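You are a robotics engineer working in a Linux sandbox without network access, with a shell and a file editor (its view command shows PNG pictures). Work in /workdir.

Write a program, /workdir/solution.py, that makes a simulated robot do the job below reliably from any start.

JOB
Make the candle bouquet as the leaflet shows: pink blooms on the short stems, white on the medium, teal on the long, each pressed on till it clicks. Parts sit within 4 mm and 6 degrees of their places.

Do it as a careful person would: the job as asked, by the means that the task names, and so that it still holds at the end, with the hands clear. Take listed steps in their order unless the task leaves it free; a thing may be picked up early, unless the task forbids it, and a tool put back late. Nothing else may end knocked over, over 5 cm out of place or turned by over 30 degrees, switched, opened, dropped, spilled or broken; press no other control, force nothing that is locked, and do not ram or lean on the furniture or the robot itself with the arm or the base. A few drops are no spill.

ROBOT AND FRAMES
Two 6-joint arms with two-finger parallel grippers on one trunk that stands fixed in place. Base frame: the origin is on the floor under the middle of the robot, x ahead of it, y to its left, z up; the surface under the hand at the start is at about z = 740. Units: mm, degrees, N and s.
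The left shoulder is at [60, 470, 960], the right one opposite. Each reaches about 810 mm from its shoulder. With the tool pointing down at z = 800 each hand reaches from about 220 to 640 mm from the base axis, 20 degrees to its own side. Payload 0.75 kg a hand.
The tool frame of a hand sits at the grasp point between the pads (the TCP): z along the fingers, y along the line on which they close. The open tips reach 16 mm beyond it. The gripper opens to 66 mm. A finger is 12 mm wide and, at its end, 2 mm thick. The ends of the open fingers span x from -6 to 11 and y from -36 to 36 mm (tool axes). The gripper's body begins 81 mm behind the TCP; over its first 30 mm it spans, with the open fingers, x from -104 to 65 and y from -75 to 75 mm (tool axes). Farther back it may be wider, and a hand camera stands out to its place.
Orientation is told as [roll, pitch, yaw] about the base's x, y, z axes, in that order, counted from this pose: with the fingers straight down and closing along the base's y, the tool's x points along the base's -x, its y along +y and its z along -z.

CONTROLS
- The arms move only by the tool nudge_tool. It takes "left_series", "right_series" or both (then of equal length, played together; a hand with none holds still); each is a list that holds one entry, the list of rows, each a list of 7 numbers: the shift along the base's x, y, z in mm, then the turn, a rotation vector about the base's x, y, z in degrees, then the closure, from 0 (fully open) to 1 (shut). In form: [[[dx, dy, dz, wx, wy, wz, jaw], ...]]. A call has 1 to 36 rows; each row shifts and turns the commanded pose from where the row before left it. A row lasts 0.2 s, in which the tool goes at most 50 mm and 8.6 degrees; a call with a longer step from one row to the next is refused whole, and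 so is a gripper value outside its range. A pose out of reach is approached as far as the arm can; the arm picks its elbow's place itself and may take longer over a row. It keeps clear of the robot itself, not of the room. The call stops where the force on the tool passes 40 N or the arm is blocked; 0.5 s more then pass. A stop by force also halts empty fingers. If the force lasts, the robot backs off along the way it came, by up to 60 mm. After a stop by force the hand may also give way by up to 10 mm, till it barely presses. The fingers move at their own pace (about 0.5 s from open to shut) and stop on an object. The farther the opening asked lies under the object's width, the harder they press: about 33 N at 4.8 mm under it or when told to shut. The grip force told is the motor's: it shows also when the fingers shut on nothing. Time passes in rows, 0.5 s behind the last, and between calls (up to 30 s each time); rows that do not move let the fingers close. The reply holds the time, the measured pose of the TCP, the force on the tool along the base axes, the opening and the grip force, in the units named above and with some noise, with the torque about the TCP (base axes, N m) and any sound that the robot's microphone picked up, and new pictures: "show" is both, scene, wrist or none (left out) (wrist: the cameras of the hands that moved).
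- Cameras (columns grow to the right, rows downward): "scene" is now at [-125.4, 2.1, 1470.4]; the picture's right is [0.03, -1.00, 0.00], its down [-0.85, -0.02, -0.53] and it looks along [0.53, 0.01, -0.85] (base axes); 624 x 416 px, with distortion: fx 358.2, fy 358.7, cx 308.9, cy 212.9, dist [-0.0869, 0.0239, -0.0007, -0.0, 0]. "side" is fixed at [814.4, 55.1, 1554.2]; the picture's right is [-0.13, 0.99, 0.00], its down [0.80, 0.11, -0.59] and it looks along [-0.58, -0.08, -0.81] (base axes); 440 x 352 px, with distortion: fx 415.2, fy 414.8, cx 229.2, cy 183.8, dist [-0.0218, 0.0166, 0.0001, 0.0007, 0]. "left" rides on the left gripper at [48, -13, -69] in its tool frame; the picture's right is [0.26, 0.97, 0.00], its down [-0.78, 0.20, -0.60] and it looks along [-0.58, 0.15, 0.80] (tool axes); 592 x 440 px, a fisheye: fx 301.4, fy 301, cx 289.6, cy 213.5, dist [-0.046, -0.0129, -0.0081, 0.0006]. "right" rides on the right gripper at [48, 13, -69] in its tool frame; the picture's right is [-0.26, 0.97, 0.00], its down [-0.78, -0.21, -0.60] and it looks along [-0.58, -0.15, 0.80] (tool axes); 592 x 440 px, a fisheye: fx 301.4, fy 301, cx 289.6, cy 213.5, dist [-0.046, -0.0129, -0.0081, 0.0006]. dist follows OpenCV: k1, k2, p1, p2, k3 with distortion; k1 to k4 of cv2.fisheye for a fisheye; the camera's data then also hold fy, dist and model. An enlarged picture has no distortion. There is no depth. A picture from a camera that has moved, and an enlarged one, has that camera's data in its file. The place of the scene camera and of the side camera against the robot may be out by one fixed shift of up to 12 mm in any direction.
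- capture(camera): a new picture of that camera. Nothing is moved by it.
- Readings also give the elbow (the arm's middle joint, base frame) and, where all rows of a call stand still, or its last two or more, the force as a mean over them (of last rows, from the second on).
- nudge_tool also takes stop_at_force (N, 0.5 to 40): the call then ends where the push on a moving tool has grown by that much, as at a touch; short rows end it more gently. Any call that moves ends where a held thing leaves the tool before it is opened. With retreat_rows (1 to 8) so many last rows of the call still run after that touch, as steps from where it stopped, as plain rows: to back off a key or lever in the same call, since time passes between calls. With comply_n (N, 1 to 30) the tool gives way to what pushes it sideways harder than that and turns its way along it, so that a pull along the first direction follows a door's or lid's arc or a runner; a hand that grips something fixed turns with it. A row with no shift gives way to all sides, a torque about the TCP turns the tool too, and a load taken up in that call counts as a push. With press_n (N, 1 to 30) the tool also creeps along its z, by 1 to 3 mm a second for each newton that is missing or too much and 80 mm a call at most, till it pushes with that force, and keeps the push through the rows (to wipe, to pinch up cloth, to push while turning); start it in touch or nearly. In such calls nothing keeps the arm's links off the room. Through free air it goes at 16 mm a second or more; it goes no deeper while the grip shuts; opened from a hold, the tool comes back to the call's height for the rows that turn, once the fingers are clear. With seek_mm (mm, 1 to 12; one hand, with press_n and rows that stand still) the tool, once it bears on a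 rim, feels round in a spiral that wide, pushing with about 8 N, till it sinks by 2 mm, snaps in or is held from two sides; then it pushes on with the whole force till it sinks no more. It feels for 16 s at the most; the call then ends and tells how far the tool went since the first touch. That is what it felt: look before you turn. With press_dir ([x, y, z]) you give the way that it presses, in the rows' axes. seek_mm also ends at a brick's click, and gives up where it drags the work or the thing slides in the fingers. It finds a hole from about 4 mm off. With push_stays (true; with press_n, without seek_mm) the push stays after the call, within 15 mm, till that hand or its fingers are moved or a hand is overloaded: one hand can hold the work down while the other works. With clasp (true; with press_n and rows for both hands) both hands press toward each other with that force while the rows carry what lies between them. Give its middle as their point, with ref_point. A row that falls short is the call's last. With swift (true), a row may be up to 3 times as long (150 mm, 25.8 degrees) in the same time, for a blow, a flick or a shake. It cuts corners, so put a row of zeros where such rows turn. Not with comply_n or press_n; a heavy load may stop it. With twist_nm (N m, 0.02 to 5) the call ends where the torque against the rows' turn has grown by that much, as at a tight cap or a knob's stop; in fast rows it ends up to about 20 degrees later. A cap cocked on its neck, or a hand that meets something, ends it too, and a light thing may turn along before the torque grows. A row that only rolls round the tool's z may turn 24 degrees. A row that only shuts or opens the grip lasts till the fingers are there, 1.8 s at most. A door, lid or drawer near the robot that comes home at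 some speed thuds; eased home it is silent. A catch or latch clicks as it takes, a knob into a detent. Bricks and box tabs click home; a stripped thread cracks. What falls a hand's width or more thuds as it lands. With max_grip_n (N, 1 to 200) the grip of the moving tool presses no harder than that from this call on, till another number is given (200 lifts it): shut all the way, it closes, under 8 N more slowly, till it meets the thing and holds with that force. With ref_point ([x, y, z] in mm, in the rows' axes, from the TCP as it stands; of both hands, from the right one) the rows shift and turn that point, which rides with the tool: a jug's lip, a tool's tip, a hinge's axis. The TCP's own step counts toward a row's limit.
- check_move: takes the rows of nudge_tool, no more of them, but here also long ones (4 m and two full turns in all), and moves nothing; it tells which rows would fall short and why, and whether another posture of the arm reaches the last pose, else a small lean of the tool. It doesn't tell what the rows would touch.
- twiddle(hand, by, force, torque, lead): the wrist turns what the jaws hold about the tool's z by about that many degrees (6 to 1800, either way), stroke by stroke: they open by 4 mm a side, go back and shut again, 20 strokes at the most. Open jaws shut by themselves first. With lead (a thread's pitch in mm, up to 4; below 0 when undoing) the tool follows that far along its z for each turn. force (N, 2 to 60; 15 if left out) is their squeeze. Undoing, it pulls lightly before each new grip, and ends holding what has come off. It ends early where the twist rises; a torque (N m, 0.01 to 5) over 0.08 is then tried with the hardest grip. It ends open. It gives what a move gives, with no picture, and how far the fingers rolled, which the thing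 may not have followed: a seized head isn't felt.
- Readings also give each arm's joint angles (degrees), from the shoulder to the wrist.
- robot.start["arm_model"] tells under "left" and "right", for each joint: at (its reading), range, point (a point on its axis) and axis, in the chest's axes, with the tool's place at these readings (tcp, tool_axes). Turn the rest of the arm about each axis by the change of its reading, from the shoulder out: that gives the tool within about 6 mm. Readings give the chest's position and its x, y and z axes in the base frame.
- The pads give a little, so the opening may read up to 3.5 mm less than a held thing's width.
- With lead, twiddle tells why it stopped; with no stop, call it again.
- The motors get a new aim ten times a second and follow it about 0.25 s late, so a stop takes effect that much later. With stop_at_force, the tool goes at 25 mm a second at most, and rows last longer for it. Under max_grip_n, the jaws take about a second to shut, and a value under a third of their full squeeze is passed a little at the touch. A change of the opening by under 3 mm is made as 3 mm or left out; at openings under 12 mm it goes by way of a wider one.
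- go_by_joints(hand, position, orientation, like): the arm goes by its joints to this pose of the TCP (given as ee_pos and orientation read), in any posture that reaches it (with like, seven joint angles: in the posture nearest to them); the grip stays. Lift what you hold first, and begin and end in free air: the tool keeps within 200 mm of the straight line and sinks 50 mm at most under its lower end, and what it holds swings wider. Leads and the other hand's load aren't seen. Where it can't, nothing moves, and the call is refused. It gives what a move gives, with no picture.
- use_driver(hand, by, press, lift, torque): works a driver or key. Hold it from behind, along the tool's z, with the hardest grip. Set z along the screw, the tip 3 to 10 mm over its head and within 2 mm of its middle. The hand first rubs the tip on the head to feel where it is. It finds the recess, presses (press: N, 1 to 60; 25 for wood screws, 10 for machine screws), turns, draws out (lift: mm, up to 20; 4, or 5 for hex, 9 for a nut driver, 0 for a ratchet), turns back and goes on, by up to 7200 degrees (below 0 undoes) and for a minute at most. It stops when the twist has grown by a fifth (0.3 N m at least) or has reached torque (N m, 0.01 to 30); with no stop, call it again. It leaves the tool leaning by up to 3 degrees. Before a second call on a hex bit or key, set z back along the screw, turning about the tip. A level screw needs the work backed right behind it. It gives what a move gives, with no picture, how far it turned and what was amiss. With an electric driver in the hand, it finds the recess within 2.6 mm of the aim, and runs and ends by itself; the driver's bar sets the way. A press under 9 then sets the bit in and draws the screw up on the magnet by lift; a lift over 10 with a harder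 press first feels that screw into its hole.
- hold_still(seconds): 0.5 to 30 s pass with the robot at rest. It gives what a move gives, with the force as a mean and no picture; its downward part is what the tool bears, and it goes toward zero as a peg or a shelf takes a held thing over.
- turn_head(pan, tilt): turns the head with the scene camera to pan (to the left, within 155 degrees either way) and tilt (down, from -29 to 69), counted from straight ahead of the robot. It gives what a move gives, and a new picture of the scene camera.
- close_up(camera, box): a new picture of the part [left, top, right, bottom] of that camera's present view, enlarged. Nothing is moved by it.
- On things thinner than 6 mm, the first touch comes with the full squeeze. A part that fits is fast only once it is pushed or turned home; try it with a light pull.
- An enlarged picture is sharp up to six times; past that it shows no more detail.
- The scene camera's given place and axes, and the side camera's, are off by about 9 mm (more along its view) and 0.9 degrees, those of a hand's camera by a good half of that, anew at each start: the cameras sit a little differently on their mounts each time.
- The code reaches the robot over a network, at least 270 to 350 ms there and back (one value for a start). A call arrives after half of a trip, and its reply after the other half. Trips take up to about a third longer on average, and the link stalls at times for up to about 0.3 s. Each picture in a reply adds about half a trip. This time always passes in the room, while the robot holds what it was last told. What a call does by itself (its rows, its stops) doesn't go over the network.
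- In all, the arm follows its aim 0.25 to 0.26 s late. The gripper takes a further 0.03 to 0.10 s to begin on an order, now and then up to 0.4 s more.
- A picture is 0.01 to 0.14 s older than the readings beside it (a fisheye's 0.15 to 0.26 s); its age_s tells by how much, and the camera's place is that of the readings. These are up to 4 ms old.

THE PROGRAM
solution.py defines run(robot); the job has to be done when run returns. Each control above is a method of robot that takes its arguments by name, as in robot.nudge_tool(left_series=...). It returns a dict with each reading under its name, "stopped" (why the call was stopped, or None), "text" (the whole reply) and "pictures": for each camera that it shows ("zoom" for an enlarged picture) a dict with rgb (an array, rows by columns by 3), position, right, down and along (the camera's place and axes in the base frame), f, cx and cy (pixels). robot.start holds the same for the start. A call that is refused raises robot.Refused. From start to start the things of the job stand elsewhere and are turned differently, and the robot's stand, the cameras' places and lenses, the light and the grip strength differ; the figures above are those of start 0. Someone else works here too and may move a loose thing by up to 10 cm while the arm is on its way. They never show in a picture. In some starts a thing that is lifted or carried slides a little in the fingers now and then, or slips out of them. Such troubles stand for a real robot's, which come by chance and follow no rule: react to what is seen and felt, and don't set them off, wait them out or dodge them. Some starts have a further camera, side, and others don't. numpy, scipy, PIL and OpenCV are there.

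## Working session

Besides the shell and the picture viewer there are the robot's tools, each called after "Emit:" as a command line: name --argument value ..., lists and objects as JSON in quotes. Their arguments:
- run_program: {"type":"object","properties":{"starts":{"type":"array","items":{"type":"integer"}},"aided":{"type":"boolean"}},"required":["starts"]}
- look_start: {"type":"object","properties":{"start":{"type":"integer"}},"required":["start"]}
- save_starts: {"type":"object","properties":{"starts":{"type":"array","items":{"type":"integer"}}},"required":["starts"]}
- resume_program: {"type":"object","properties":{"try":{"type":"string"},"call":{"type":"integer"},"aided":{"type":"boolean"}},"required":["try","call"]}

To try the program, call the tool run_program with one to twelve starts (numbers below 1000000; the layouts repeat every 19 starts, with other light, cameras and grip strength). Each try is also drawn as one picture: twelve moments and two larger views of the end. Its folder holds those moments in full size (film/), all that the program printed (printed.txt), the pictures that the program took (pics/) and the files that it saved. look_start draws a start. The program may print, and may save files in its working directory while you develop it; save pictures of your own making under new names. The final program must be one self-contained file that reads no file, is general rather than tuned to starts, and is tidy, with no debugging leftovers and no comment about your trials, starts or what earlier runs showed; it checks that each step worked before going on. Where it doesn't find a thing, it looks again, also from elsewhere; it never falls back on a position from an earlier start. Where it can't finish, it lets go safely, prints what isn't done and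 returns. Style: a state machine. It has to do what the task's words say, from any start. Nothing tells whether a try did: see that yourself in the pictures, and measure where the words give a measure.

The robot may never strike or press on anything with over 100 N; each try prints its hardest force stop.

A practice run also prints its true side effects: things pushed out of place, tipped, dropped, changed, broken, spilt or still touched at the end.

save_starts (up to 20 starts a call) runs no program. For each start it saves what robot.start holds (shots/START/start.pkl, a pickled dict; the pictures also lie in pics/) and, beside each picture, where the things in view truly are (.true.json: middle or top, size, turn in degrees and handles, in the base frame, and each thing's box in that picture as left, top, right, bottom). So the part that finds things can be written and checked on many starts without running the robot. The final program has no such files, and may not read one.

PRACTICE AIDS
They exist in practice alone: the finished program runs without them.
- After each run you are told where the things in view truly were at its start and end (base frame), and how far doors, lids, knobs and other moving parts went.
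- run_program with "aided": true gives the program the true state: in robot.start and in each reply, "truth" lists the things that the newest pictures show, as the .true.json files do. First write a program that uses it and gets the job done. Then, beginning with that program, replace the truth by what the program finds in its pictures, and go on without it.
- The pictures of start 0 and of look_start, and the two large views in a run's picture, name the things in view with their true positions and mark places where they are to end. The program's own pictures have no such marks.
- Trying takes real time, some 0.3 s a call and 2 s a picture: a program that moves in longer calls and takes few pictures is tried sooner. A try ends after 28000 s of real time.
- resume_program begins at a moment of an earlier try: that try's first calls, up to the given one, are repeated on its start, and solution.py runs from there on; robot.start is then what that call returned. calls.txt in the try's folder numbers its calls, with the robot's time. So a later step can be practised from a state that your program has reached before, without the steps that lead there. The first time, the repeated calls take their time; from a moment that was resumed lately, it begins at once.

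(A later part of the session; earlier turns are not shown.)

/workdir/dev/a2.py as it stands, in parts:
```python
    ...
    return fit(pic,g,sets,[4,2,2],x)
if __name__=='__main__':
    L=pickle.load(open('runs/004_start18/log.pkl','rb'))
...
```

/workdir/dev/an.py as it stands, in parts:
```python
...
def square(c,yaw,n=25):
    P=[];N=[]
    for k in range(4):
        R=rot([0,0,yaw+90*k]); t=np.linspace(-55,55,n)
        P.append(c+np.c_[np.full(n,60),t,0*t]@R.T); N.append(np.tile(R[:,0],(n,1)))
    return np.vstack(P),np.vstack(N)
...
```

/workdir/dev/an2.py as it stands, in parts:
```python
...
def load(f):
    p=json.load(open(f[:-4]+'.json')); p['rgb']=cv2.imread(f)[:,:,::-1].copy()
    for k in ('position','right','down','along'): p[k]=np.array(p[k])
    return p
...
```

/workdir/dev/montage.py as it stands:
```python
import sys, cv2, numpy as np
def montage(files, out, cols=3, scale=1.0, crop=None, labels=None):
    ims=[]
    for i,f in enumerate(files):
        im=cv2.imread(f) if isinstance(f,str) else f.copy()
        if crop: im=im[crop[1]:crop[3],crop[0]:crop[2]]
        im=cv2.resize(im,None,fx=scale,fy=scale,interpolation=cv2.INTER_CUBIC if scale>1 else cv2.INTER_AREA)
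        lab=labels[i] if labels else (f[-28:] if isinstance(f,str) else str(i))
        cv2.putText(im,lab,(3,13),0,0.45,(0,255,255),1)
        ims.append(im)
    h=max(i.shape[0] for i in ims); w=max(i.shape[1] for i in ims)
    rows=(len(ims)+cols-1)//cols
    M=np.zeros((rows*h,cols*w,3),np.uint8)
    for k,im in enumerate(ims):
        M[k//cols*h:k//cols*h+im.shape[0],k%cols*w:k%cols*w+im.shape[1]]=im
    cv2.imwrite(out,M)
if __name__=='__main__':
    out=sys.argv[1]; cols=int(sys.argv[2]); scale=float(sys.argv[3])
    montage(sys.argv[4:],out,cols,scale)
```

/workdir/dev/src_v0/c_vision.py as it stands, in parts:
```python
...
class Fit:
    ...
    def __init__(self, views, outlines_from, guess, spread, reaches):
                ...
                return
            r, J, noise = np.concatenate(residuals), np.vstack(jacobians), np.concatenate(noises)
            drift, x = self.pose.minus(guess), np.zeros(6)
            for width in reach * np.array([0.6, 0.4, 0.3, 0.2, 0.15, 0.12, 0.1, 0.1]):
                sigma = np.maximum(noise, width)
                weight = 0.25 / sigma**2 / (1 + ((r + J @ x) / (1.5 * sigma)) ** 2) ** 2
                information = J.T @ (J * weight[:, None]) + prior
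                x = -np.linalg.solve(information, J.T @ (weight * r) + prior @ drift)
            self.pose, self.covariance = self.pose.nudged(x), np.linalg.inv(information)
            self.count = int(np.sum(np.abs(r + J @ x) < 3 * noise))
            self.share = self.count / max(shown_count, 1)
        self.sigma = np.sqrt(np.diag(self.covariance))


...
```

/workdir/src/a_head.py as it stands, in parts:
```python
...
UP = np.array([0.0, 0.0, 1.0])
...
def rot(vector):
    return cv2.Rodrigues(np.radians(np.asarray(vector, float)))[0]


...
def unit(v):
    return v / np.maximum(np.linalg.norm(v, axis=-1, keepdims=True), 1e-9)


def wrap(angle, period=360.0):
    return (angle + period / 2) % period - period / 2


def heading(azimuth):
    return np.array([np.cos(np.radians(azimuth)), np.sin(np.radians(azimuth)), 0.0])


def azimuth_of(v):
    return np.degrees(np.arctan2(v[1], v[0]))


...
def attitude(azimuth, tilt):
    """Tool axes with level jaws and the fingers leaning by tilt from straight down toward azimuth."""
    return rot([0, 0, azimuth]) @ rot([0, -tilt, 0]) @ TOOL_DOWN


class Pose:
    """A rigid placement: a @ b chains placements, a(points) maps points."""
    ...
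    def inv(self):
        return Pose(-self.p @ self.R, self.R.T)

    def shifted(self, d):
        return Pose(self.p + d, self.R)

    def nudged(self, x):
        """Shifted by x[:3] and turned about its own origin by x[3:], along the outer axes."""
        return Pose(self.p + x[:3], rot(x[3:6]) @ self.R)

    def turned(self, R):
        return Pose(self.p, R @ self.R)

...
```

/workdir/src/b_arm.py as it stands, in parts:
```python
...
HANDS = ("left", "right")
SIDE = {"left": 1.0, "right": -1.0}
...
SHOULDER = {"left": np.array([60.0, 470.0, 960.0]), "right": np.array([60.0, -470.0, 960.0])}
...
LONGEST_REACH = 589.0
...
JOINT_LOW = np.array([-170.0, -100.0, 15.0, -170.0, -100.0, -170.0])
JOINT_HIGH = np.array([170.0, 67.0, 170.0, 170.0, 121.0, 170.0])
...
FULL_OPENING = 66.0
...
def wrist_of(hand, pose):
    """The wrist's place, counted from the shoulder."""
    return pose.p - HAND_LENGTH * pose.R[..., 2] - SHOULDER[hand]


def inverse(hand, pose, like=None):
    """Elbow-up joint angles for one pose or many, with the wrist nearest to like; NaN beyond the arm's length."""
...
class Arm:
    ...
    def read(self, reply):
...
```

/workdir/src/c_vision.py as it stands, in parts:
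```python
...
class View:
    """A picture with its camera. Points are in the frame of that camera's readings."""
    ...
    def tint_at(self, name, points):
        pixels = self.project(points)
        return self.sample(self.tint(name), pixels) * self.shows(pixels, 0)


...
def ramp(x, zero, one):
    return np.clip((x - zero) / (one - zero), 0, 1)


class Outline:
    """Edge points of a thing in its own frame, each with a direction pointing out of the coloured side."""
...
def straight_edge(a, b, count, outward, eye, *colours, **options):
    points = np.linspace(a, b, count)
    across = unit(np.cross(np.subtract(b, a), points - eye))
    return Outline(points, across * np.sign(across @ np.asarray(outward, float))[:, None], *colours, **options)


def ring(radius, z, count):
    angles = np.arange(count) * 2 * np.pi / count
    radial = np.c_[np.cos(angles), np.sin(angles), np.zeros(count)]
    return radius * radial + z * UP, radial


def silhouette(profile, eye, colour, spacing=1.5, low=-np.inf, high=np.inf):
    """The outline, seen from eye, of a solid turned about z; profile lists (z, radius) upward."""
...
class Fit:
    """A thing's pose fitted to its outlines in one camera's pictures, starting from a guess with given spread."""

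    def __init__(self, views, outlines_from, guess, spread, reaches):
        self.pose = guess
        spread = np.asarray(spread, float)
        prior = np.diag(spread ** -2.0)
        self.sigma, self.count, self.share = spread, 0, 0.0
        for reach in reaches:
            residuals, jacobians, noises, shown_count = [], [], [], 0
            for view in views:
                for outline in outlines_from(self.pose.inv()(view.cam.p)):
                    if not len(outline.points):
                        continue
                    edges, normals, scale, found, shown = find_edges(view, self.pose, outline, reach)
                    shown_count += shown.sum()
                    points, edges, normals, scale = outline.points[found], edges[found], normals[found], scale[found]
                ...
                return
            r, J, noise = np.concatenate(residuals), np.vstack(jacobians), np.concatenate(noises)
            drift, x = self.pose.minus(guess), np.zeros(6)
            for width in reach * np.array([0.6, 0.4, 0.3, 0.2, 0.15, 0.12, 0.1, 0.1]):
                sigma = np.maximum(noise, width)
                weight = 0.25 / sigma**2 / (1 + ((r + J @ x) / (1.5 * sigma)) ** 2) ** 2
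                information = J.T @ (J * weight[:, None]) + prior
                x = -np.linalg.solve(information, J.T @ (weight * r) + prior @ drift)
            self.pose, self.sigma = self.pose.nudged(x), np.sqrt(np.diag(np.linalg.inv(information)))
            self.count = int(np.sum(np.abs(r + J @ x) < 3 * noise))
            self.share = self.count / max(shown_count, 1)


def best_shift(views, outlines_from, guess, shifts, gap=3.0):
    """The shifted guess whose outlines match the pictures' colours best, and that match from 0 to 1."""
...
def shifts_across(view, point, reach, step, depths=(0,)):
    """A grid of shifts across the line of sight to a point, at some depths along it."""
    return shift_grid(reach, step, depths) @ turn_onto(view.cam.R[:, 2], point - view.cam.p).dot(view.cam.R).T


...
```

View /tmp/m.png

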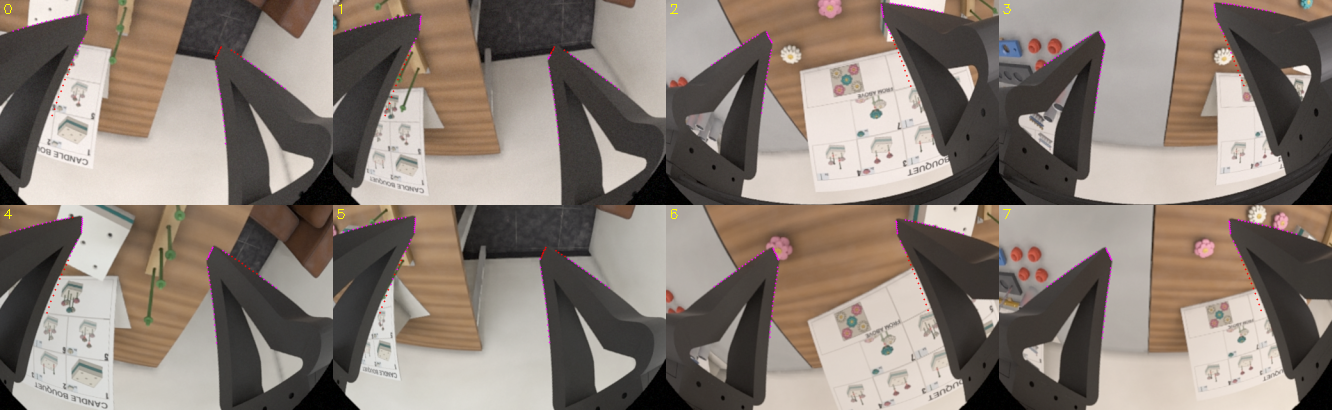

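```bash
cd /workdir && cat > src/d_parts.py <<'E'
# ---------------------------------------------------------------- the parts' shapes

TABLE_Z = 740.0
PLANTER_HALF, PLANTER_HEIGHT, HOLE_PITCH, HOLE_DEPTH = 60.0, 60.0, 36.0, 40.0
STRIPE_TOP, STRIPE_BOTTOM, STRIPE_HALF = -23.5, -39.5, 60.4
HOLES = np.array([[0, 0, 0], [1, 1, 0], [-1, 1, 0], [-1, -1, 0], [1, -1, 0]]) * HOLE_PITCH
STEM_LENGTH = {"short": 94.0, "medium": 124.0, "long": 154.0}
BLOOM_FOR = {"short": "pink", "medium": "white", "long": "teal"}
PEG_LENGTH = 9.0
RACK_ORDER, RACK_PITCH, RACK_HEIGHT, RACK_FLOOR = ("short", "short", "medium", "medium", "long"), 45.3, 40.0, 5.0
BLOOM_RADIUS, DISC_HEIGHT, WICK_HEIGHT = 23.0, 25.0, 33.0
DISC_PROFILE = [(24.0, 6.15), (25.3, 6.0), (26.0, 0.8)]
CALYX_PROFILE = [(0.0, 13.8), (10.0, 18.8), (10.5, 21.0), (18.0, 23.0)]
LEAFLET_HALF, LEAFLET_HEIGHT, LEAFLET_LEAN = 210.0, 282.0, 20.0


def finger_outlines(eye):
    """Silhouette edges of the two open fingers in the tool frame."""
    outlines = []
    for side in (-1, 1):
        near, far, base, outer, flank = (np.array([x, side * (y + FULL_OPENING / 2), z]) for x, y, z in (
            (4.65, 0, 16), (-4.65, 0, 16), (-15, 0, -32.8), (4.65, 2.2, 16), (12.5, 19.1, -22.8)))
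        edges = [(outer, flank, 16, (1, side, 1)), (near, far, 8, (0, -side, 1)), (far, base, 16, (-1, -side, 0))]
        for a, b, count, outward in edges[:2] if side * eye[1] > 0 else edges:
            outlines.append(straight_edge(a + 0.1 * (b - a), b - 0.1 * (b - a), count, outward, eye, "dark"))
    return outlines


def stem_outlines(length, low=-np.inf, high=np.inf, spacing=1.5):
    """A stem's frame has its origin at the foot."""
    profile = [(0, 1.2), (4, 3), (length - 16, 3), (length - 11, 7), (length - 9, 7), (length - 8.99, 3), (length - 2, 3), (length, 2)]
    return lambda eye: [silhouette(profile, eye, "green", spacing, low, high)]


def disc_outlines(eye):
    """The yellow middle of a bloom. A bloom's frame has its origin at the mouth of the socket."""
    return [silhouette(DISC_PROFILE, eye, "gold", spacing=0.6)]


def bloom_outlines(eye):
    return disc_outlines(eye) + [silhouette(CALYX_PROFILE, eye, "green", spacing=1.0, high=7.0)]


def planter_outlines(free_holes=()):
    """The planter's frame has its origin in the middle of the top."""

    def outlines_from(eye):
        outlines, half = [], PLANTER_HALF
        faces = [heading(90 * k) for k in range(4)]
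        facing = [(eye - half * n) @ n / np.linalg.norm(eye - half * n) for n in faces]
        for k, n in enumerate(faces):
            t = np.cross(UP, n)
            a, b = half * n - 0.94 * half * t, half * n + 0.94 * half * t
            if facing[k] < -0.02:
                outlines.append(straight_edge(a, b, 24, n - UP * 1e-3, eye, "white"))
            if facing[k] > 0.12:
                outlines.append(straight_edge(a, b, 16, -UP, eye, "white", "white", step=-1))
                for z, outward in ((STRIPE_TOP, UP), (STRIPE_BOTTOM, -UP)):
                    shift = z * UP + (STRIPE_HALF - half) * n
                    outlines.append(straight_edge(a + shift, b + shift, 20, outward, eye, "teal", "white"))
                for side in (-1, 1):
                    if facing[(k + side) % 4] < -0.02:
                        corner = half * (n + side * t)
                        outlines.append(straight_edge(corner - 2 * UP, corner + (STRIPE_TOP + 2) * UP, 6, side * t, eye, "white"))
                        outlines.append(straight_edge(corner + (STRIPE_TOP - 2) * UP, corner + (STRIPE_BOTTOM + 2) * UP, 6, side * t, eye, "teal"))
        for hole in HOLES[list(free_holes)]:
            sight = unit(eye - hole)
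            if sight[2] > 0.55:
                rim, radial = ring(3.3, -2.0, 14)
                seen = (radial @ sight < 0.1) | (sight[2] > 0.76)
                outlines.append(Outline(hole + rim[seen], radial[seen], "any", "white", step=1))
        return outlines

    return outlines_from


def leaflet_outlines(eye):
    """The foot of the leaflet's face. Its frame lies in the middle of that edge, with x pointing away from the reader."""
    slant, end = rot([0, LEAFLET_LEAN, 0])[:, 2], np.array([0, LEAFLET_HALF, 0])
    return [straight_edge(-0.97 * end, 0.97 * end, 30, (-1, 0, 0), eye, "white")] + [
        straight_edge(side * end + 8 * slant, side * end + 70 * slant, 6, side * end, eye, "white") for side in (-1, 1)]


class Solid:
    """Room that a thing takes up: a box with these half sizes, grown sideways by radius."""

    def __init__(self, pose, half, radius=0.0):
        self.pose, self.half, self.radius = pose, np.array(half, np.float32), radius

    def distance(self, points):
        over = np.abs((points - self.pose.p.astype(np.float32)) @ self.pose.R.astype(np.float32)) - self.half
        x, y, z = over[..., 0], over[..., 1], over[..., 2]
        side = np.hypot(np.maximum(x, 0), np.maximum(y, 0)) + np.minimum(np.maximum(x, y), 0) - self.radius
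        return np.hypot(np.maximum(side, 0), np.maximum(z, 0)) + np.minimum(np.maximum(side, z), 0)

    def hides(self, points, eye):
        """Whether it stands between each point and the eye."""
        steps = np.arange(4.0, 420.0, 8.0)[:, None]
        return np.any(self.distance(points[..., None, :] + steps * unit(eye - points)[..., None, :]) < 1, axis=-1)


def column(foot, height, radius):
    return Solid(Pose(foot + UP * height / 2), (0, 0, height / 2), radius)


def hand_spheres(hand, opening):
    """Rows of x, y, z and radius in the tool frame that cover a hand."""
    finger = [(0, 1, 12, 5), (3, 3, 2, 5.5), (4, 7, -9, 7.5), (5, 11, -22, 10), (9, 15, -38, 14), (12, 20, -58, 17), (10, 25, -74, 17)]
    spheres = {(a * x, b * (opening / 2 + y), z, r) for x, y, z, r in finger for a in (-1, 1) for b in (-1, 1)}
    spheres |= {(x, y, -93, 16) for x in (-9, 9) for y in np.linspace(-62, 62, 6)}
    camera = -13 * SIDE[hand]
    spheres |= {(48, camera, -69, 12), (53, camera, -82, 14), (32, camera, -88, 12), (-85, 8, -120, 28), (-85, -8, -120, 28), (-45, 0, -115, 20)}
    return np.array(sorted(spheres | {(-4, 0, z, 36) for z in (-125, -160, -195)}), np.float32)


E
cat > src/e_scene.py <<'E'
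# ---------------------------------------------------------------- finding things on the table

WORK_AREA = np.array([[170.0, -520.0], [720.0, 420.0]])


def table_grid(step, z):
    axes = [np.arange(low, high, step) for low, high in WORK_AREA.T]
    return np.stack(np.meshgrid(*axes, [z], indexing="ij"), axis=-1)[:, :, 0]


def best_placement(view, outlines_from, places, yaws):
    """The upright pose among these places and yaws whose outlines match best, and that match."""
    middle = places.mean(axis=0)
    found = [best_shift([view], outlines_from, Pose(middle, rot([0, 0, yaw])), places - middle, gap=2.0) for yaw in yaws]
    return max(found, key=lambda entry: entry[1])


def find_leaflet(view):
    places = table_grid(7.0, TABLE_Z).reshape(-1, 3)
    places = places[(places[:, 0] > 400) & (np.abs(places[:, 1]) < 320)]
    pose, match = best_placement(view, leaflet_outlines, places, np.arange(-33, 34, 1.5))
    return pose if match > 0.35 else None


def find_planter(view):
    """The planter's rough pose: a white top of its size with the teal stripe on the side that faces the camera."""
    places = table_grid(6.0, TABLE_Z + PLANTER_HEIGHT).reshape(-1, 3)
    top = view.tint_at("white", places[:, None] + ring(45, 0, 10)[0]).mean(axis=1)
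    near = unit((view.cam.p - places) * [1, 1, 0])
    stripe = view.tint_at("teal", places[:, None] + near[:, None] * np.arange(55, 95, 5)[:, None] - 31 * UP).max(axis=1)
    best, best_match = None, 0.3
    places = places[(top > 0.55) & (stripe > 0.4)]
    while len(places):
        group = np.linalg.norm(places - places[0], axis=1) < 130
        pose, match = best_placement(view, planter_outlines(), places[group], np.arange(0, 90, 4.0))
        if match > best_match:
            best, best_match = pose, match
        places = places[~group]
    return best


def fit_planter(views, guess, free_holes, reach):
    """The planter's exact pose in one camera's frame, if it is within reach mm of the guess."""
    outlines_from = planter_outlines(free_holes)
    if reach > 5:
        shifts = shifts_across(views[0], guess.p, reach, 2.0, (-10, 0, 10))
        guess = max((best_shift(views[:1], outlines_from, guess.turned(rot([0, 0, turn])), shifts) for turn in (-4, 0, 4)),
                    key=lambda entry: entry[1])[0]
    tilt = 3.0 if views[0].fisheye else 1.0
    fit = Fit(views, outlines_from, guess, [12, 12, 12, tilt, tilt, 4], [6, 4, 3, 2, 1.5, 1, 1])
    return fit.pose if fit.share > 0.3 else None


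def find_rack(view):
    """The pose of the full rack: its origin at the first stem's foot, x along the row."""
    step = 3.0
    feet = table_grid(step, TABLE_Z + RACK_FLOOR)
    across = unit(np.cross(UP, feet - view.cam.p))

    def green(height, aside=0.0):
        return view.tint_at("green", feet + height * UP + aside * across)

    likeness = {}
    for kind, length in STEM_LENGTH.items():
        shaft = np.mean([green(z) for z in np.linspace(RACK_HEIGHT, length - 3, 8)], axis=0)
        collar = green(length - 10, 4.5) * green(length - 10, -4.5)
        likeness[kind] = shaft * (1 + collar) * (1 - 0.3 * green(length + 12)) * (1 - 0.5 * green(length - 30, 9) * green(length - 30, -9))
    cells = np.array(np.unravel_index(np.argsort(likeness[RACK_ORDER[-1]], axis=None)[-400:], feet.shape[:2]))
    yaws = np.arange(0, 360, 1.0)
    pitch = np.array([heading(yaw)[:2] for yaw in yaws]).T * RACK_PITCH / step
    total = sum(map_coordinates(likeness[kind], cells[:, :, None] - k * pitch[:, None], order=1)
                for k, kind in enumerate(RACK_ORDER[::-1])) / len(RACK_ORDER)
    cell, turn = np.unravel_index(total.argmax(), total.shape)
    origin = feet[tuple(cells[:, cell])] - heading(yaws[turn]) * RACK_PITCH * (len(RACK_ORDER) - 1)
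    return Pose(origin, rot([0, 0, yaws[turn]])) if total.max() > 0.6 else None


def bloom_likeness(view, colour, feet):
    """How much an upright bloom of this colour seems to stand at each of these points, from 0 to 1."""
    disc = view.tint_at("yellow", feet[:, None] + ring(3.2, DISC_HEIGHT, 6)[0]).mean(axis=1)
    return disc * view.tint_at(colour, feet[:, None] + ring(11.0, DISC_HEIGHT - 1, 12)[0]).mean(axis=1)


def find_blooms(view):
    """Colour and foot of each upright bloom that seems to stand on the table, the clearest first."""
    feet = table_grid(2.0, TABLE_Z).reshape(-1, 3)
    feet = feet[view.tint_at("yellow", feet + DISC_HEIGHT * UP) > 0.3]
    colours = list(BLOOM_FOR.values())
    likeness = np.array([bloom_likeness(view, colour, feet) for colour in colours])
    found = []
    while likeness.size and likeness.max() > 0.35:
        colour, index = np.unravel_index(likeness.argmax(), likeness.shape)
        found.append((colours[colour], feet[index]))
        likeness[:, np.linalg.norm(feet - feet[index], axis=1) < 1.6 * BLOOM_RADIUS] = 0
    return found


E
cat > /tmp/a.py <<'E'
exec(open('/workdir/dev/an2.py').read())
import time
for s in range(19,31):
    lg=pickle.load(open(f'/workdir/runs/011_start{s}/log.pkl','rb')); T={}
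    for t in json.load(open(glob.glob(f'/workdir/shots/{s%19}/pics/*scene.true.json')[0]))['things']+lg['truth']: T.setdefault(t['name'].split()[0],[]).append(t)
    v=View(lg['scene']); t0=time.time()
    L=find_leaflet(v); t1=time.time(); B=find_planter(v); t2=time.time(); B2=fit_planter([View(lg['planter'])],B,range(5),0); t3=time.time()
    K=find_rack(View(lg['rack'])); K1=find_rack(v); t4=time.time(); bl=find_blooms(v); t5=time.time()
    b=T['planter'][0]; off=B.p-b['centre']-30*UP
    print(s,'off',off[:2],'yaw',round(wrap(azimuth_of(B.R[:,0])-b['yaw'],90),1),'fit',B2.p-b['centre']-30*UP,B2.R[:2,2]*57,round(wrap(azimuth_of(B2.R[:,0])-b['yaw'],90),1),end=' ')
    if 'bouquet' in T: l=T['bouquet'][0]; print('leaf',(L(np.array([96,0,0]))-l['centre']-off)[:2].round(),round(azimuth_of(L.R[:,0])-l['yaw']-90),end=' ')
    for k in (K,K1): print('rack',k and ((k.p-T['short'][0]['centre']-off)[:2].round(),round(azimuth_of(k.R[:,0]))),end=' ')
    print([(c[0],int(min(np.linalg.norm((p-t['centre']-off)[:2]) for t in T[c]))) for c,p in bl],np.diff([t0,t1,t2,t3,t4,t5]).round(1))
E
python3 /tmp/a.py | sed 's/array//g; s/  */ /g'
```

```text
19 off [15. 0.] yaw 1.0 fit [-0.08 -2.9 16.53] [-0.74 -0.08] -0.2 leaf [ 6. -11.] 1 rack (([-3., 2.]), 0) rack None [] [1.3 0.3 0.1 0.6 0. ]
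20 off [7. 8.] yaw -7.0 fit [10.36 6.03 -5.33] [0.43 0.18] 0.2 leaf [-5. 1.] 0 rack (([-1., -2.]), 0) rack None [] [1.3 0.1 0.1 0.6 0. ]
21 off [ 3. -15.] yaw -2.0 fit [ 6.63 -18.49 -10.55] [-0.25 0.42] -0.8 rack (([-5., -5.]), -1) rack None [] [1.3 0.2 0.1 0.6 0. ]
22 off [18. 28.] yaw 5.0 fit [12.26 25.56 3.49] [ 0.22 -0.05] 2.3 leaf [ 3. 13.] -1 rack (([-6., -6.]), 2) rack None [] [1.2 0.1 0.1 0.6 0.1]
23 off [ 9. 15.] yaw 0.0 fit [12.2 13.33 -9.27] [ 0.25 -0.37] 1.0 rack (([-7., -3.]), 0) rack (([165., 7.]), -173) [] [1.3 0.1 0.1 0.5 0. ]Traceback (most recent call last):
  File "/tmp/a.py", line 7, in <module>
    L=find_leaflet(v); t1=time.time(); B=find_planter(v); t2=time.time(); B2=fit_planter([View(lg['planter'])],B,range(5),0); t3=time.time()
                                                                             ~~~~~~~~~~~^^^^^^^^^^^^^^^^^^^^^^^^^^^^^^^^^^^^
  File "/workdir/src/e_scene.py", line 50, in fit_planter
    fit = Fit(views, outlines_from, guess, [12, 12, 12, tilt, tilt, 4], [6, 4, 3, 2, 1.5, 1, 1])
  File "/workdir/src/c_vision.py", line 197, in __init__
    for outline in outlines_from(self.pose.inv()(view.cam.p)):
                                 ^^^^^^^^^^^^^
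AttributeError: 'NoneType' object has no attribute 'inv'
```

```bash
cd /workdir && rm -f src/e_hand.py && python3 - <<'E'
s=open('/workdir/src/c_vision.py').read()
s=s.replace('''        spread = np.asarray(spread, float)
        prior = np.diag(spread ** -2.0)
        self.sigma, self.count, self.share = spread, 0, 0.0
''','''        self.covariance = np.diag(np.square(spread)) if np.ndim(spread) == 1 else spread
        self.count, self.share = 0, 0.0
        prior = np.linalg.inv(self.covariance)
''')
s=s.replace('''self.pose, self.sigma = self.pose.nudged(x), np.sqrt(np.diag(np.linalg.inv(information)))''','''self.pose, self.covariance = self.pose.nudged(x), np.linalg.inv(information)''')
s=s.replace('''A thing's pose fitted to its outlines in one camera's pictures, starting from a guess with given spread.''','''A thing's pose fitted to its outlines in some pictures, from a guess with a given spread or covariance.''')
s+='''def stitch(views, mount):
    """One picture made of close-ups of the same camera."""
    focal = min(view.focal[0] for view in views)
    low = np.min([-view.centre * focal / view.focal for view in views], axis=0)
    size = (np.max([(view.size - view.centre) * focal / view.focal for view in views], axis=0) - low).astype(int)
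    canvas = np.zeros((size[1], size[0], 3), np.uint8)
    for view in views:
        scale = focal / view.focal
        cv2.warpAffine(np.ascontiguousarray(view.picture["rgb"], np.uint8), np.c_[np.diag(scale), -view.centre * scale - low],
                       canvas.shape[1::-1], canvas, cv2.INTER_LINEAR, cv2.BORDER_TRANSPARENT)
    return View(dict(views[0].picture, rgb=canvas, f=focal, fy=focal, cx=-low[0], cy=-low[1]), mount)


'''
open('/workdir/src/c_vision.py','w').write(s)
s=open('/workdir/src/e_scene.py').read()
s=s.replace("places - middle, gap=2.0)","places - middle, gap=4.0)").replace("table_grid(6.0, TABLE_Z + PLANTER_HEIGHT)","table_grid(4.0, TABLE_Z + PLANTER_HEIGHT)").replace("np.arange(0, 90, 4.0)","np.arange(0, 90, 3.0)")
open('/workdir/src/e_scene.py','w').write(s)
E
cat > src/f_plan.py <<'E'
# ---------------------------------------------------------------- what is where, and how to get at it

PLATFORM = Solid(Pose([-130, 0, 633]), (300, 900, 200))
TABLE_TOP = Solid(Pose([500, 0, TABLE_Z - 100]), (1000, 1500, 100))
STEM_GRIP = {kind: length - 34.0 for kind, length in STEM_LENGTH.items()}
BLOOM_GRIP, STEM_OPENING, BLOOM_RELEASE = 21.0, 24.0, 58.0
TILTS = np.arange(20.0, 71.0, 5.0)
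SINK_DEPTHS = (34.0, 22.0)
NO_WAY = 1000.0


class Table:
    """What is known of the things on the table."""

    def __init__(self):
        self.planter = self.leaflet = self.rack = None
        self.racked = dict(enumerate(RACK_ORDER))
        self.loose = {}
        self.planted, self.crowned = {}, set()

    def slot(self, index):
        return self.rack([index * RACK_PITCH, 0, 0])

    def stem_foot(self, hole):
        return self.planter(HOLES[hole] - HOLE_DEPTH * UP)

    def seat(self, hole):
        """Where the bloom's socket ends up on the stem in this hole."""
        return self.stem_foot(hole) + (STEM_LENGTH[self.planted[hole]] - PEG_LENGTH) * UP

    def free_holes(self):
        return [hole for hole in range(len(HOLES)) if hole not in self.planted]

    def highest(self):
        """The height of the bouquet so far."""
        return max([self.planter.p[2]] + [self.seat(hole)[2] + (WICK_HEIGHT if hole in self.crowned else PEG_LENGTH) for hole in self.planted])

    def sources(self, part):
        """Name and grip point of each part of this kind that waits to be used."""
        if part in STEM_LENGTH:
            return {("slot", index): self.slot(index) + STEM_GRIP[part] * UP for index, kind in self.racked.items() if kind == part}
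        return {("loose", index): foot + BLOOM_GRIP * UP for index, (colour, foot) in self.loose.items() if colour == part}

    def solids(self, but=None):
        solids = [PLATFORM, TABLE_TOP, Solid(self.planter.shifted(-PLANTER_HEIGHT / 2 * UP), (PLANTER_HALF, PLANTER_HALF, PLANTER_HEIGHT / 2)),
                  Solid(self.rack @ Pose([2 * RACK_PITCH, 0, RACK_HEIGHT / 2 - RACK_FLOOR]), (2 * RACK_PITCH + 28, 18, RACK_HEIGHT / 2))]
        if self.leaflet:
            face = self.leaflet @ Pose(R=rot([0, LEAFLET_LEAN, 0])) @ Pose([5, 0, LEAFLET_HEIGHT / 2])
            solids.append(Solid(face, (5, LEAFLET_HALF, LEAFLET_HEIGHT / 2)))
        solids += [column(self.slot(index), STEM_LENGTH[kind], 6) for index, kind in self.racked.items() if ("slot", index) != but]
        solids += [column(foot, 29, BLOOM_RADIUS) for index, (_, foot) in self.loose.items() if ("loose", index) != but]
        solids += [column(self.stem_foot(hole), STEM_LENGTH[kind], 6) for hole, kind in self.planted.items() if ("hole", hole) != but]
        return solids + [column(self.seat(hole), 29, BLOOM_RADIUS) for hole in self.crowned if ("hole", hole) != but]

    def take(self, source):
        (self.racked if source[0] == "slot" else self.loose).pop(source[1], None)

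    def put(self, part, hole):
        if part in STEM_LENGTH:
            self.planted[hole] = part
        else:
            self.crowned.add(hole)


class Approach:
    """Stations of a hand around a grip point: (mm back, mm up, wanted clearance). The first and last are in free air."""

    def __init__(self, point, stations, opening, but=None):
        self.point, self.stations, self.opening, self.but = point, np.array(stations, float), opening, but

    def pose(self, index, R, point=None):
        back, up, _ = self.stations[index]
        ahead = unit(np.cross(R[:, 1], UP))
        return Pose((self.point if point is None else point) - back * ahead + up * UP, R)

    def rate(self, hand, table, tilts, eye=None):
        """The cheapest attitude of the hand for each tilt, as (cost, attitude); eye wants to see below the fingers."""
        turns = np.arange(-90.0, 91.0, 7.5)
        azimuths = azimuth_of(self.point - SHOULDER[hand]) + turns
        R = np.array([[attitude(azimuth, tilt) for azimuth in azimuths] for tilt in tilts])
        path = np.vstack([self.stations[:1]] + [np.linspace(a, b, int(np.ceil(np.hypot(*(b - a)[:2]) / 22)) + 1)[1:]
                                                for a, b in zip(self.stations, self.stations[1:])])
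        points = self.point - np.array([heading(a) for a in azimuths])[:, None] * path[:, :1] + path[:, 1:2] * UP
        poses = Pose(np.broadcast_to(points, (len(tilts),) + points.shape), R[:, :, None])
        q = inverse(hand, poses, inverse(hand, Pose(np.broadcast_to(self.point, R.shape[:3]), R))[:, :, None])
        spare = (LONGEST_REACH - np.linalg.norm(wrist_of(hand, poses), axis=-1)).min(axis=-1)
        wrist = np.nan_to_num(q[..., 4] * np.sign(q[..., :1, 4])).min(axis=-1)
        usable = np.all((q > JOINT_LOW + 4) & (q < JOINT_HIGH - 4), axis=(-1, -2)) & (spare > 0) & (wrist > 9)
        cost = np.where(usable, 3 * ramp(spare, 35, 0) ** 2 + 2 * ramp(wrist, 25, 9) ** 2 + 0.5 * (turns / 60) ** 2, NO_WAY)
        spheres = hand_spheres(hand, self.opening)
        offsets = np.einsum("nij,sj->nsi", R[usable], spheres[:, :3])
        centres = (poses.p[usable][:, :, None] + offsets[:, None]).astype(np.float32)
        for solid in table.solids(self.but):
            if solid.distance(self.point) < 330 and usable.any():
                gap = (solid.distance(centres) - spheres[:, 3]).min(axis=-1)
                cost[usable] += 4 * (ramp(gap / path[:, 2], 1, 0) ** 2).max(axis=-1) + NO_WAY * np.any(gap < 0.45 * path[:, 2] - 3, axis=-1)
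        if eye is not None and usable.any():
            sight = unit(eye - self.point)
            toward = offsets[:, None] + np.linspace(20, 55, 4)[:, None, None] * UP
            hidden = np.linalg.norm(np.cross(toward, sight), axis=-1) < spheres[:, 3] + 4
            cost[usable] += 3 * hidden.any(axis=-1).mean(axis=-1)
        return [(cost[i].min(), R[i, cost[i].argmin()]) for i in range(len(tilts))]


def pick_approach(part, source, point):
    if part in STEM_LENGTH:
        return Approach(point, [(40, 70, 30), (10, 12, 14), (0, 0, 12), (0, 60, 12)], STEM_OPENING, source)
    return Approach(point, [(20, 60, 30), (0, 14, 12), (0, 0, 10), (0, 75, 12)], FULL_OPENING, source)


def place_approaches(table, part, hole):
    if part not in STEM_LENGTH:
        stations = [(10, PEG_LENGTH + 40, 28), (0, PEG_LENGTH + 14, 14), (0, 0, 10), (12, 30, 12), (20, 55, 14)]
        return [Approach(table.seat(hole) + BLOOM_GRIP * UP, stations, BLOOM_RELEASE, ("hole", hole))]
    entry = max(table.highest() - table.planter.p[2] + 14, 45)
    return [Approach(table.planter(HOLES[hole] + STEM_GRIP[part] * UP),
                     [(0, entry, 28), (0, 8, 14), (0, -depth, 10), (24, 20 - depth, 10), (40, 45, 14)], STEM_OPENING, ("hole", hole))
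            for depth in SINK_DEPTHS]


class Move:
    """How one hand takes a part and puts it in its place, leaning by the same tilt at both ends."""

    def __init__(self, cost, hand, tilt, part, hole, source, pick, pick_R, place, place_R):
        self.cost, self.hand, self.tilt, self.part, self.hole, self.source = cost, hand, tilt, part, hole, source
        self.pick, self.pick_R, self.place, self.place_R = pick, pick_R, place, place_R


def plan_move(table, part, hole, eye):
    stem = part in STEM_LENGTH
    tilts = TILTS[TILTS >= 30] if stem else TILTS[TILTS <= 50]
    moves = []
    for hand in HANDS:
        picks = [(source, pick_approach(part, source, point)) for source, point in table.sources(part).items()]
        picks = [(source, pick, pick.rate(hand, table, tilts)) for source, pick in picks]
        if min((cost for _, _, rated in picks for cost, _ in rated), default=NO_WAY) >= NO_WAY:
            continue
        for rank, place in enumerate(place_approaches(table, part, hole)):
            placings = place.rate(hand, table, tilts, eye if stem else None)
            moves += [Move(rated[i][0] + placings[i][0] + rank + ((tilt - (38 if stem else 30)) / 20) ** 2,
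                           hand, tilt, part, hole, source, pick, rated[i][1], place, placings[i][1])
                      for source, pick, rated in picks for i, tilt in enumerate(tilts)]
    return min((move for move in moves if move.cost < NO_WAY), key=lambda move: move.cost, default=None)


def plan_step(table, part, holes, eye):
    """The best order for one step of the leaflet: its cost, its first move, and the table afterwards."""
    options = []
    for order in itertools.permutations(holes):
        state, moves = copy.deepcopy(table), []
        for hole in order:
            moves.append(plan_move(state, part, hole, eye))
            if moves[-1]:
                state.take(moves[-1].source)
            state.put(part, hole)
        options.append((sum(move.cost if move else NO_WAY for move in moves) + (not moves[0]), moves[0], state))
    return min(options, key=lambda option: option[0])


def leaflet_steps(diagonal):
    """Part and holes of each step; the short stems take this diagonal of the planter."""
    crossing = [hole for hole in (1, 2, 3, 4) if hole not in diagonal]
    return [("short", diagonal), ("pink", diagonal), ("medium", crossing), ("white", crossing), ("long", [0]), ("teal", [0])]


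def choose_steps(table, eye):
    """The planter looks the same after a quarter turn, so the diagonal that is easier to work is taken."""

    def cost(steps):
        total, state = 0.0, table
        for part, holes in steps:
            step_cost, _, state = plan_step(state, part, holes, eye)
            total += step_cost
        return total

    return min((leaflet_steps([1, 3]), leaflet_steps([2, 4])), key=cost)


E
cat > dev/plantest.py <<'E'
exec(open('/workdir/dev/an2.py').read())
import time
def table_of(s):
    T={}
    for f in glob.glob(f'/workdir/shots/{s}/pics/*.true.json'):
        for t in json.load(open(f))['things']: T[(t['name'].split()[0],tuple(t['centre']))]=t
    g=lambda n:sorted([t for k,t in T.items() if k[0]==n],key=lambda t:t['centre'][0])
    tb=Table(); b=g('planter')[0]; tb.planter=Pose([*b['centre'][:2],800],rot([0,0,b['yaw']]))
    tb.rack=Pose([*g('short')[0]['centre'][:2],745])
    if g('bouquet'): l=g('bouquet')[0]; tb.leaflet=Pose([*l['centre'][:2],740],rot([0,0,l['yaw']+90]))@Pose([-96,0,0])
    tb.loose=dict(enumerate((c,np.array([*t['centre'][:2],740.])) for c in ('pink','white','teal') for t in g(c)))
    return tb
eye=np.array([-125,0,1470.])
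def one(s):
    tb=table_of(s); t0=time.time(); steps=choose_steps(tb,eye); t1=time.time(); out=f'{s} {t1-t0:.0f}s n{len(tb.loose)} '
    for part,holes in steps:
        holes=list(holes)
        while holes:
            _,m,_=plan_step(tb,part,holes,eye)
            if m is None: out+=f'| {part} NONE '; tb.put(part,holes.pop()); continue
            az=lambda R:azimuth_of(np.cross(R[:,1],UP))
            out+=f"|{part[0]}{m.hand[0].upper()}{m.tilt:.0f} {az(m.pick_R):.0f}>{az(m.place_R):.0f} c{m.cost:.0f}{'*' if m.place.stations[2][1]==-22 else ''}"
            tb.take(m.source); tb.put(part,m.hole); holes.remove(m.hole)
    return out
if __name__=='__main__':
    from multiprocessing import Pool
    for o in Pool(os.cpu_count()).map(one,range(19)): print(o)
E
nproc; OMP_NUM_THREADS=1 python3 dev/plantest.py
```

```text
2
0 5s n5 |sL35 -16>10 c1|sL30 -4>8 c1|pL35 -68>-42 c1|pR40 14>39 c1|mL35 -67>-70 c2*|mL30 -56>-16 c1|wR40 -2>57 c1|wL35 -104>-48 c1|lL35 -54>-55 c2*|tL35 -33>-47 c1
1 6s n5 |sR35 59>58 c2|sR30 63>-12 c1|pR40 57>36 c1|pR30 52>48 c1|mR50 37>97 c2|mL35 -66>-63 c2|wR35 -11>54 c1|wR40 -2>30 c1|lL40 -62>-31 c5*|tR40 15>19 c1
2 4s n5 |sL40 -76>-80 c1|sL40 -72>-74 c2|pR40 -4>31 c1| pink NONE |mR55 58>72 c4|mL30 -50>-25 c1|wL30 -81>-55 c1| white NONE |lL40 -55>-47 c6*|tR40 76>62 c1
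3 5s n5 |sL35 -21>9 c1|sL30 -9>7 c1|pR40 -5>50 c1|pR35 87>54 c1|mR50 69>77 c2|mL30 -61>-17 c1|wR40 14>56 c1|wR35 91>47 c1|lL35 -58>-63 c2*|tL35 -84>-48 c1
4 4s n5 |sL30 -68>2 c2|sL30 -72>13 c1|pR40 -4>55 c1|pR35 3>71 c1|mL30 -39>-74 c1|mL30 -37>14 c1|wR40 62>53 c1| white NONE |lL30 -34>-38 c3*|tR45 24>70 c1
5 6s n5 |sR30 63>-12 c1|sR35 60>147 c1|pR40 79>27 c1|pR40 7>25 c1|mR35 63>72 c2|mL35 -17>-70 c2|wR40 55>27 c1|wR35 -9>55 c1|lL40 -66>-96 c4*|tR35 118>52 c2
6 7s n5 |sR30 63>-8 c1|sR40 45>143 c1|pR40 58>23 c1|pR35 83>37 c1|mR30 63>-9 c2|mR40 60>76 c2|wR35 -14>43 c1|wR35 118>31 c2|lL35 -66>-46 c5*|tL25 -68>-61 c2
7 4s n5 |sL30 -3>9 c1|sL35 -67>19 c1|pL45 -85>-64 c1|pR35 64>53 c1|mL30 -56>-68 c2|mL30 -53>13 c1|wR40 4>58 c1|wR40 10>49 c1|lL30 -28>-46 c3*|tR40 56>68 c1
8 5s n5 |sL40 -70>-79 c2|sL30 2>13 c1|pL35 -51>-56 c1|pL35 19>-39 c1|mL35 -62>-66 c2*|mL30 -59>15 c1|wL40 -10>-51 c1|wR40 5>50 c1|lL30 -41>-44 c3*|tL25 -33>-52 c1
9 5s n5 |sL30 -16>11 c1|sL40 -72>-82 c2|pR40 11>45 c1|pR40 6>78 c1|mL35 -68>-69 c3*|mL30 -50>13 c1|wR35 52>58 c1|wR35 -0>49 c1|lL35 -40>-54 c3*|tR40 -6>84 c1
10 5s n5 |sL40 -69>-84 c2|sL30 -3>17 c1|pR35 97>58 c1|pL35 -138>-58 c1|mL35 -66>-71 c2*|mL30 -62>-10 c1|wL35 -86>-49 c1|wR40 11>60 c1|lL30 -51>-56 c2*|tR40 18>79 c1
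11 5s n5 |sL35 -10>-139 c1|sL30 2>24 c1|pL35 -52>-14 c1|pR35 78>63 c1|mL40 -62>-72 c2|mL30 -59>17 c1|wL35 -78>-28 c1|wL30 -33>-57 c1|lL30 -41>-42 c2*|tR50 52>62 c2
12 5s n5 |sL30 -3>13 c1|sL30 2>3 c2|pR40 73>55 c1|pR40 92>34 c1|mL30 -62>-74 c1|mL30 -59>15 c1|wL35 -37>-51 c1|wL35 -6>-68 c1|lL30 -41>-45 c3*|tR40 68>93 c1
13 5s n5 |sR35 63>-10 c1|sR35 59>-23 c1|pR35 -8>43 c1|pR40 3>60 c1|mR50 71>96 c3|mL45 -70>-63 c2|wR35 -12>45 c1|wR40 -5>43 c1|lR60 43>70 c11*|tR40 -16>25 c1
14 6s n5 |sR40 61>145 c1|sL40 -76>-76 c2|pR35 53>32 c1|pR35 72>29 c1|mR50 69>143 c2|mL35 -69>-78 c2|wR35 43>75 c1|wR35 73>76 c1|lL35 -58>-88 c3*|tR40 66>79 c1
15 4s n5 |sR40 51>64 c1|sR45 48>53 c1|pR40 54>38 c1|pR35 26>41 c1|mR55 38>58 c3|mL50 -14>-69 c1|wR40 1>44 c1|wR40 14>35 c1| long NONE |tR40 52>70 c1
16 7s n5 |sR35 42>136 c1|sR40 38>145 c1|pR40 -23>31 c1|pR40 -7>85 c1|mR30 57>154 c2|mR40 46>142 c1|wR40 46>86 c1|wR35 4>74 c1|lR40 51>118 c4*|tR35 111>81 c1
17 4s n5 |sL30 -3>12 c1|sL40 -67>-80 c2|pR35 -10>37 c1|pL35 -71>-48 c2|mL35 -64>-67 c3*|mL30 -53>13 c1|wR35 60>57 c1|wR40 16>32 c1|lL30 -28>-38 c3*|tR45 10>67 c1
18 6s n5 |sL35 -21>9 c1|sL30 -9>7 c1|pR35 98>55 c1|pR45 44>58 c1|mR50 69>79 c2|mL30 -61>-16 c1|wR40 66>49 c1|wR40 94>57 c1|lL35 -58>-63 c2*|tL40 -52>-48 c1
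```

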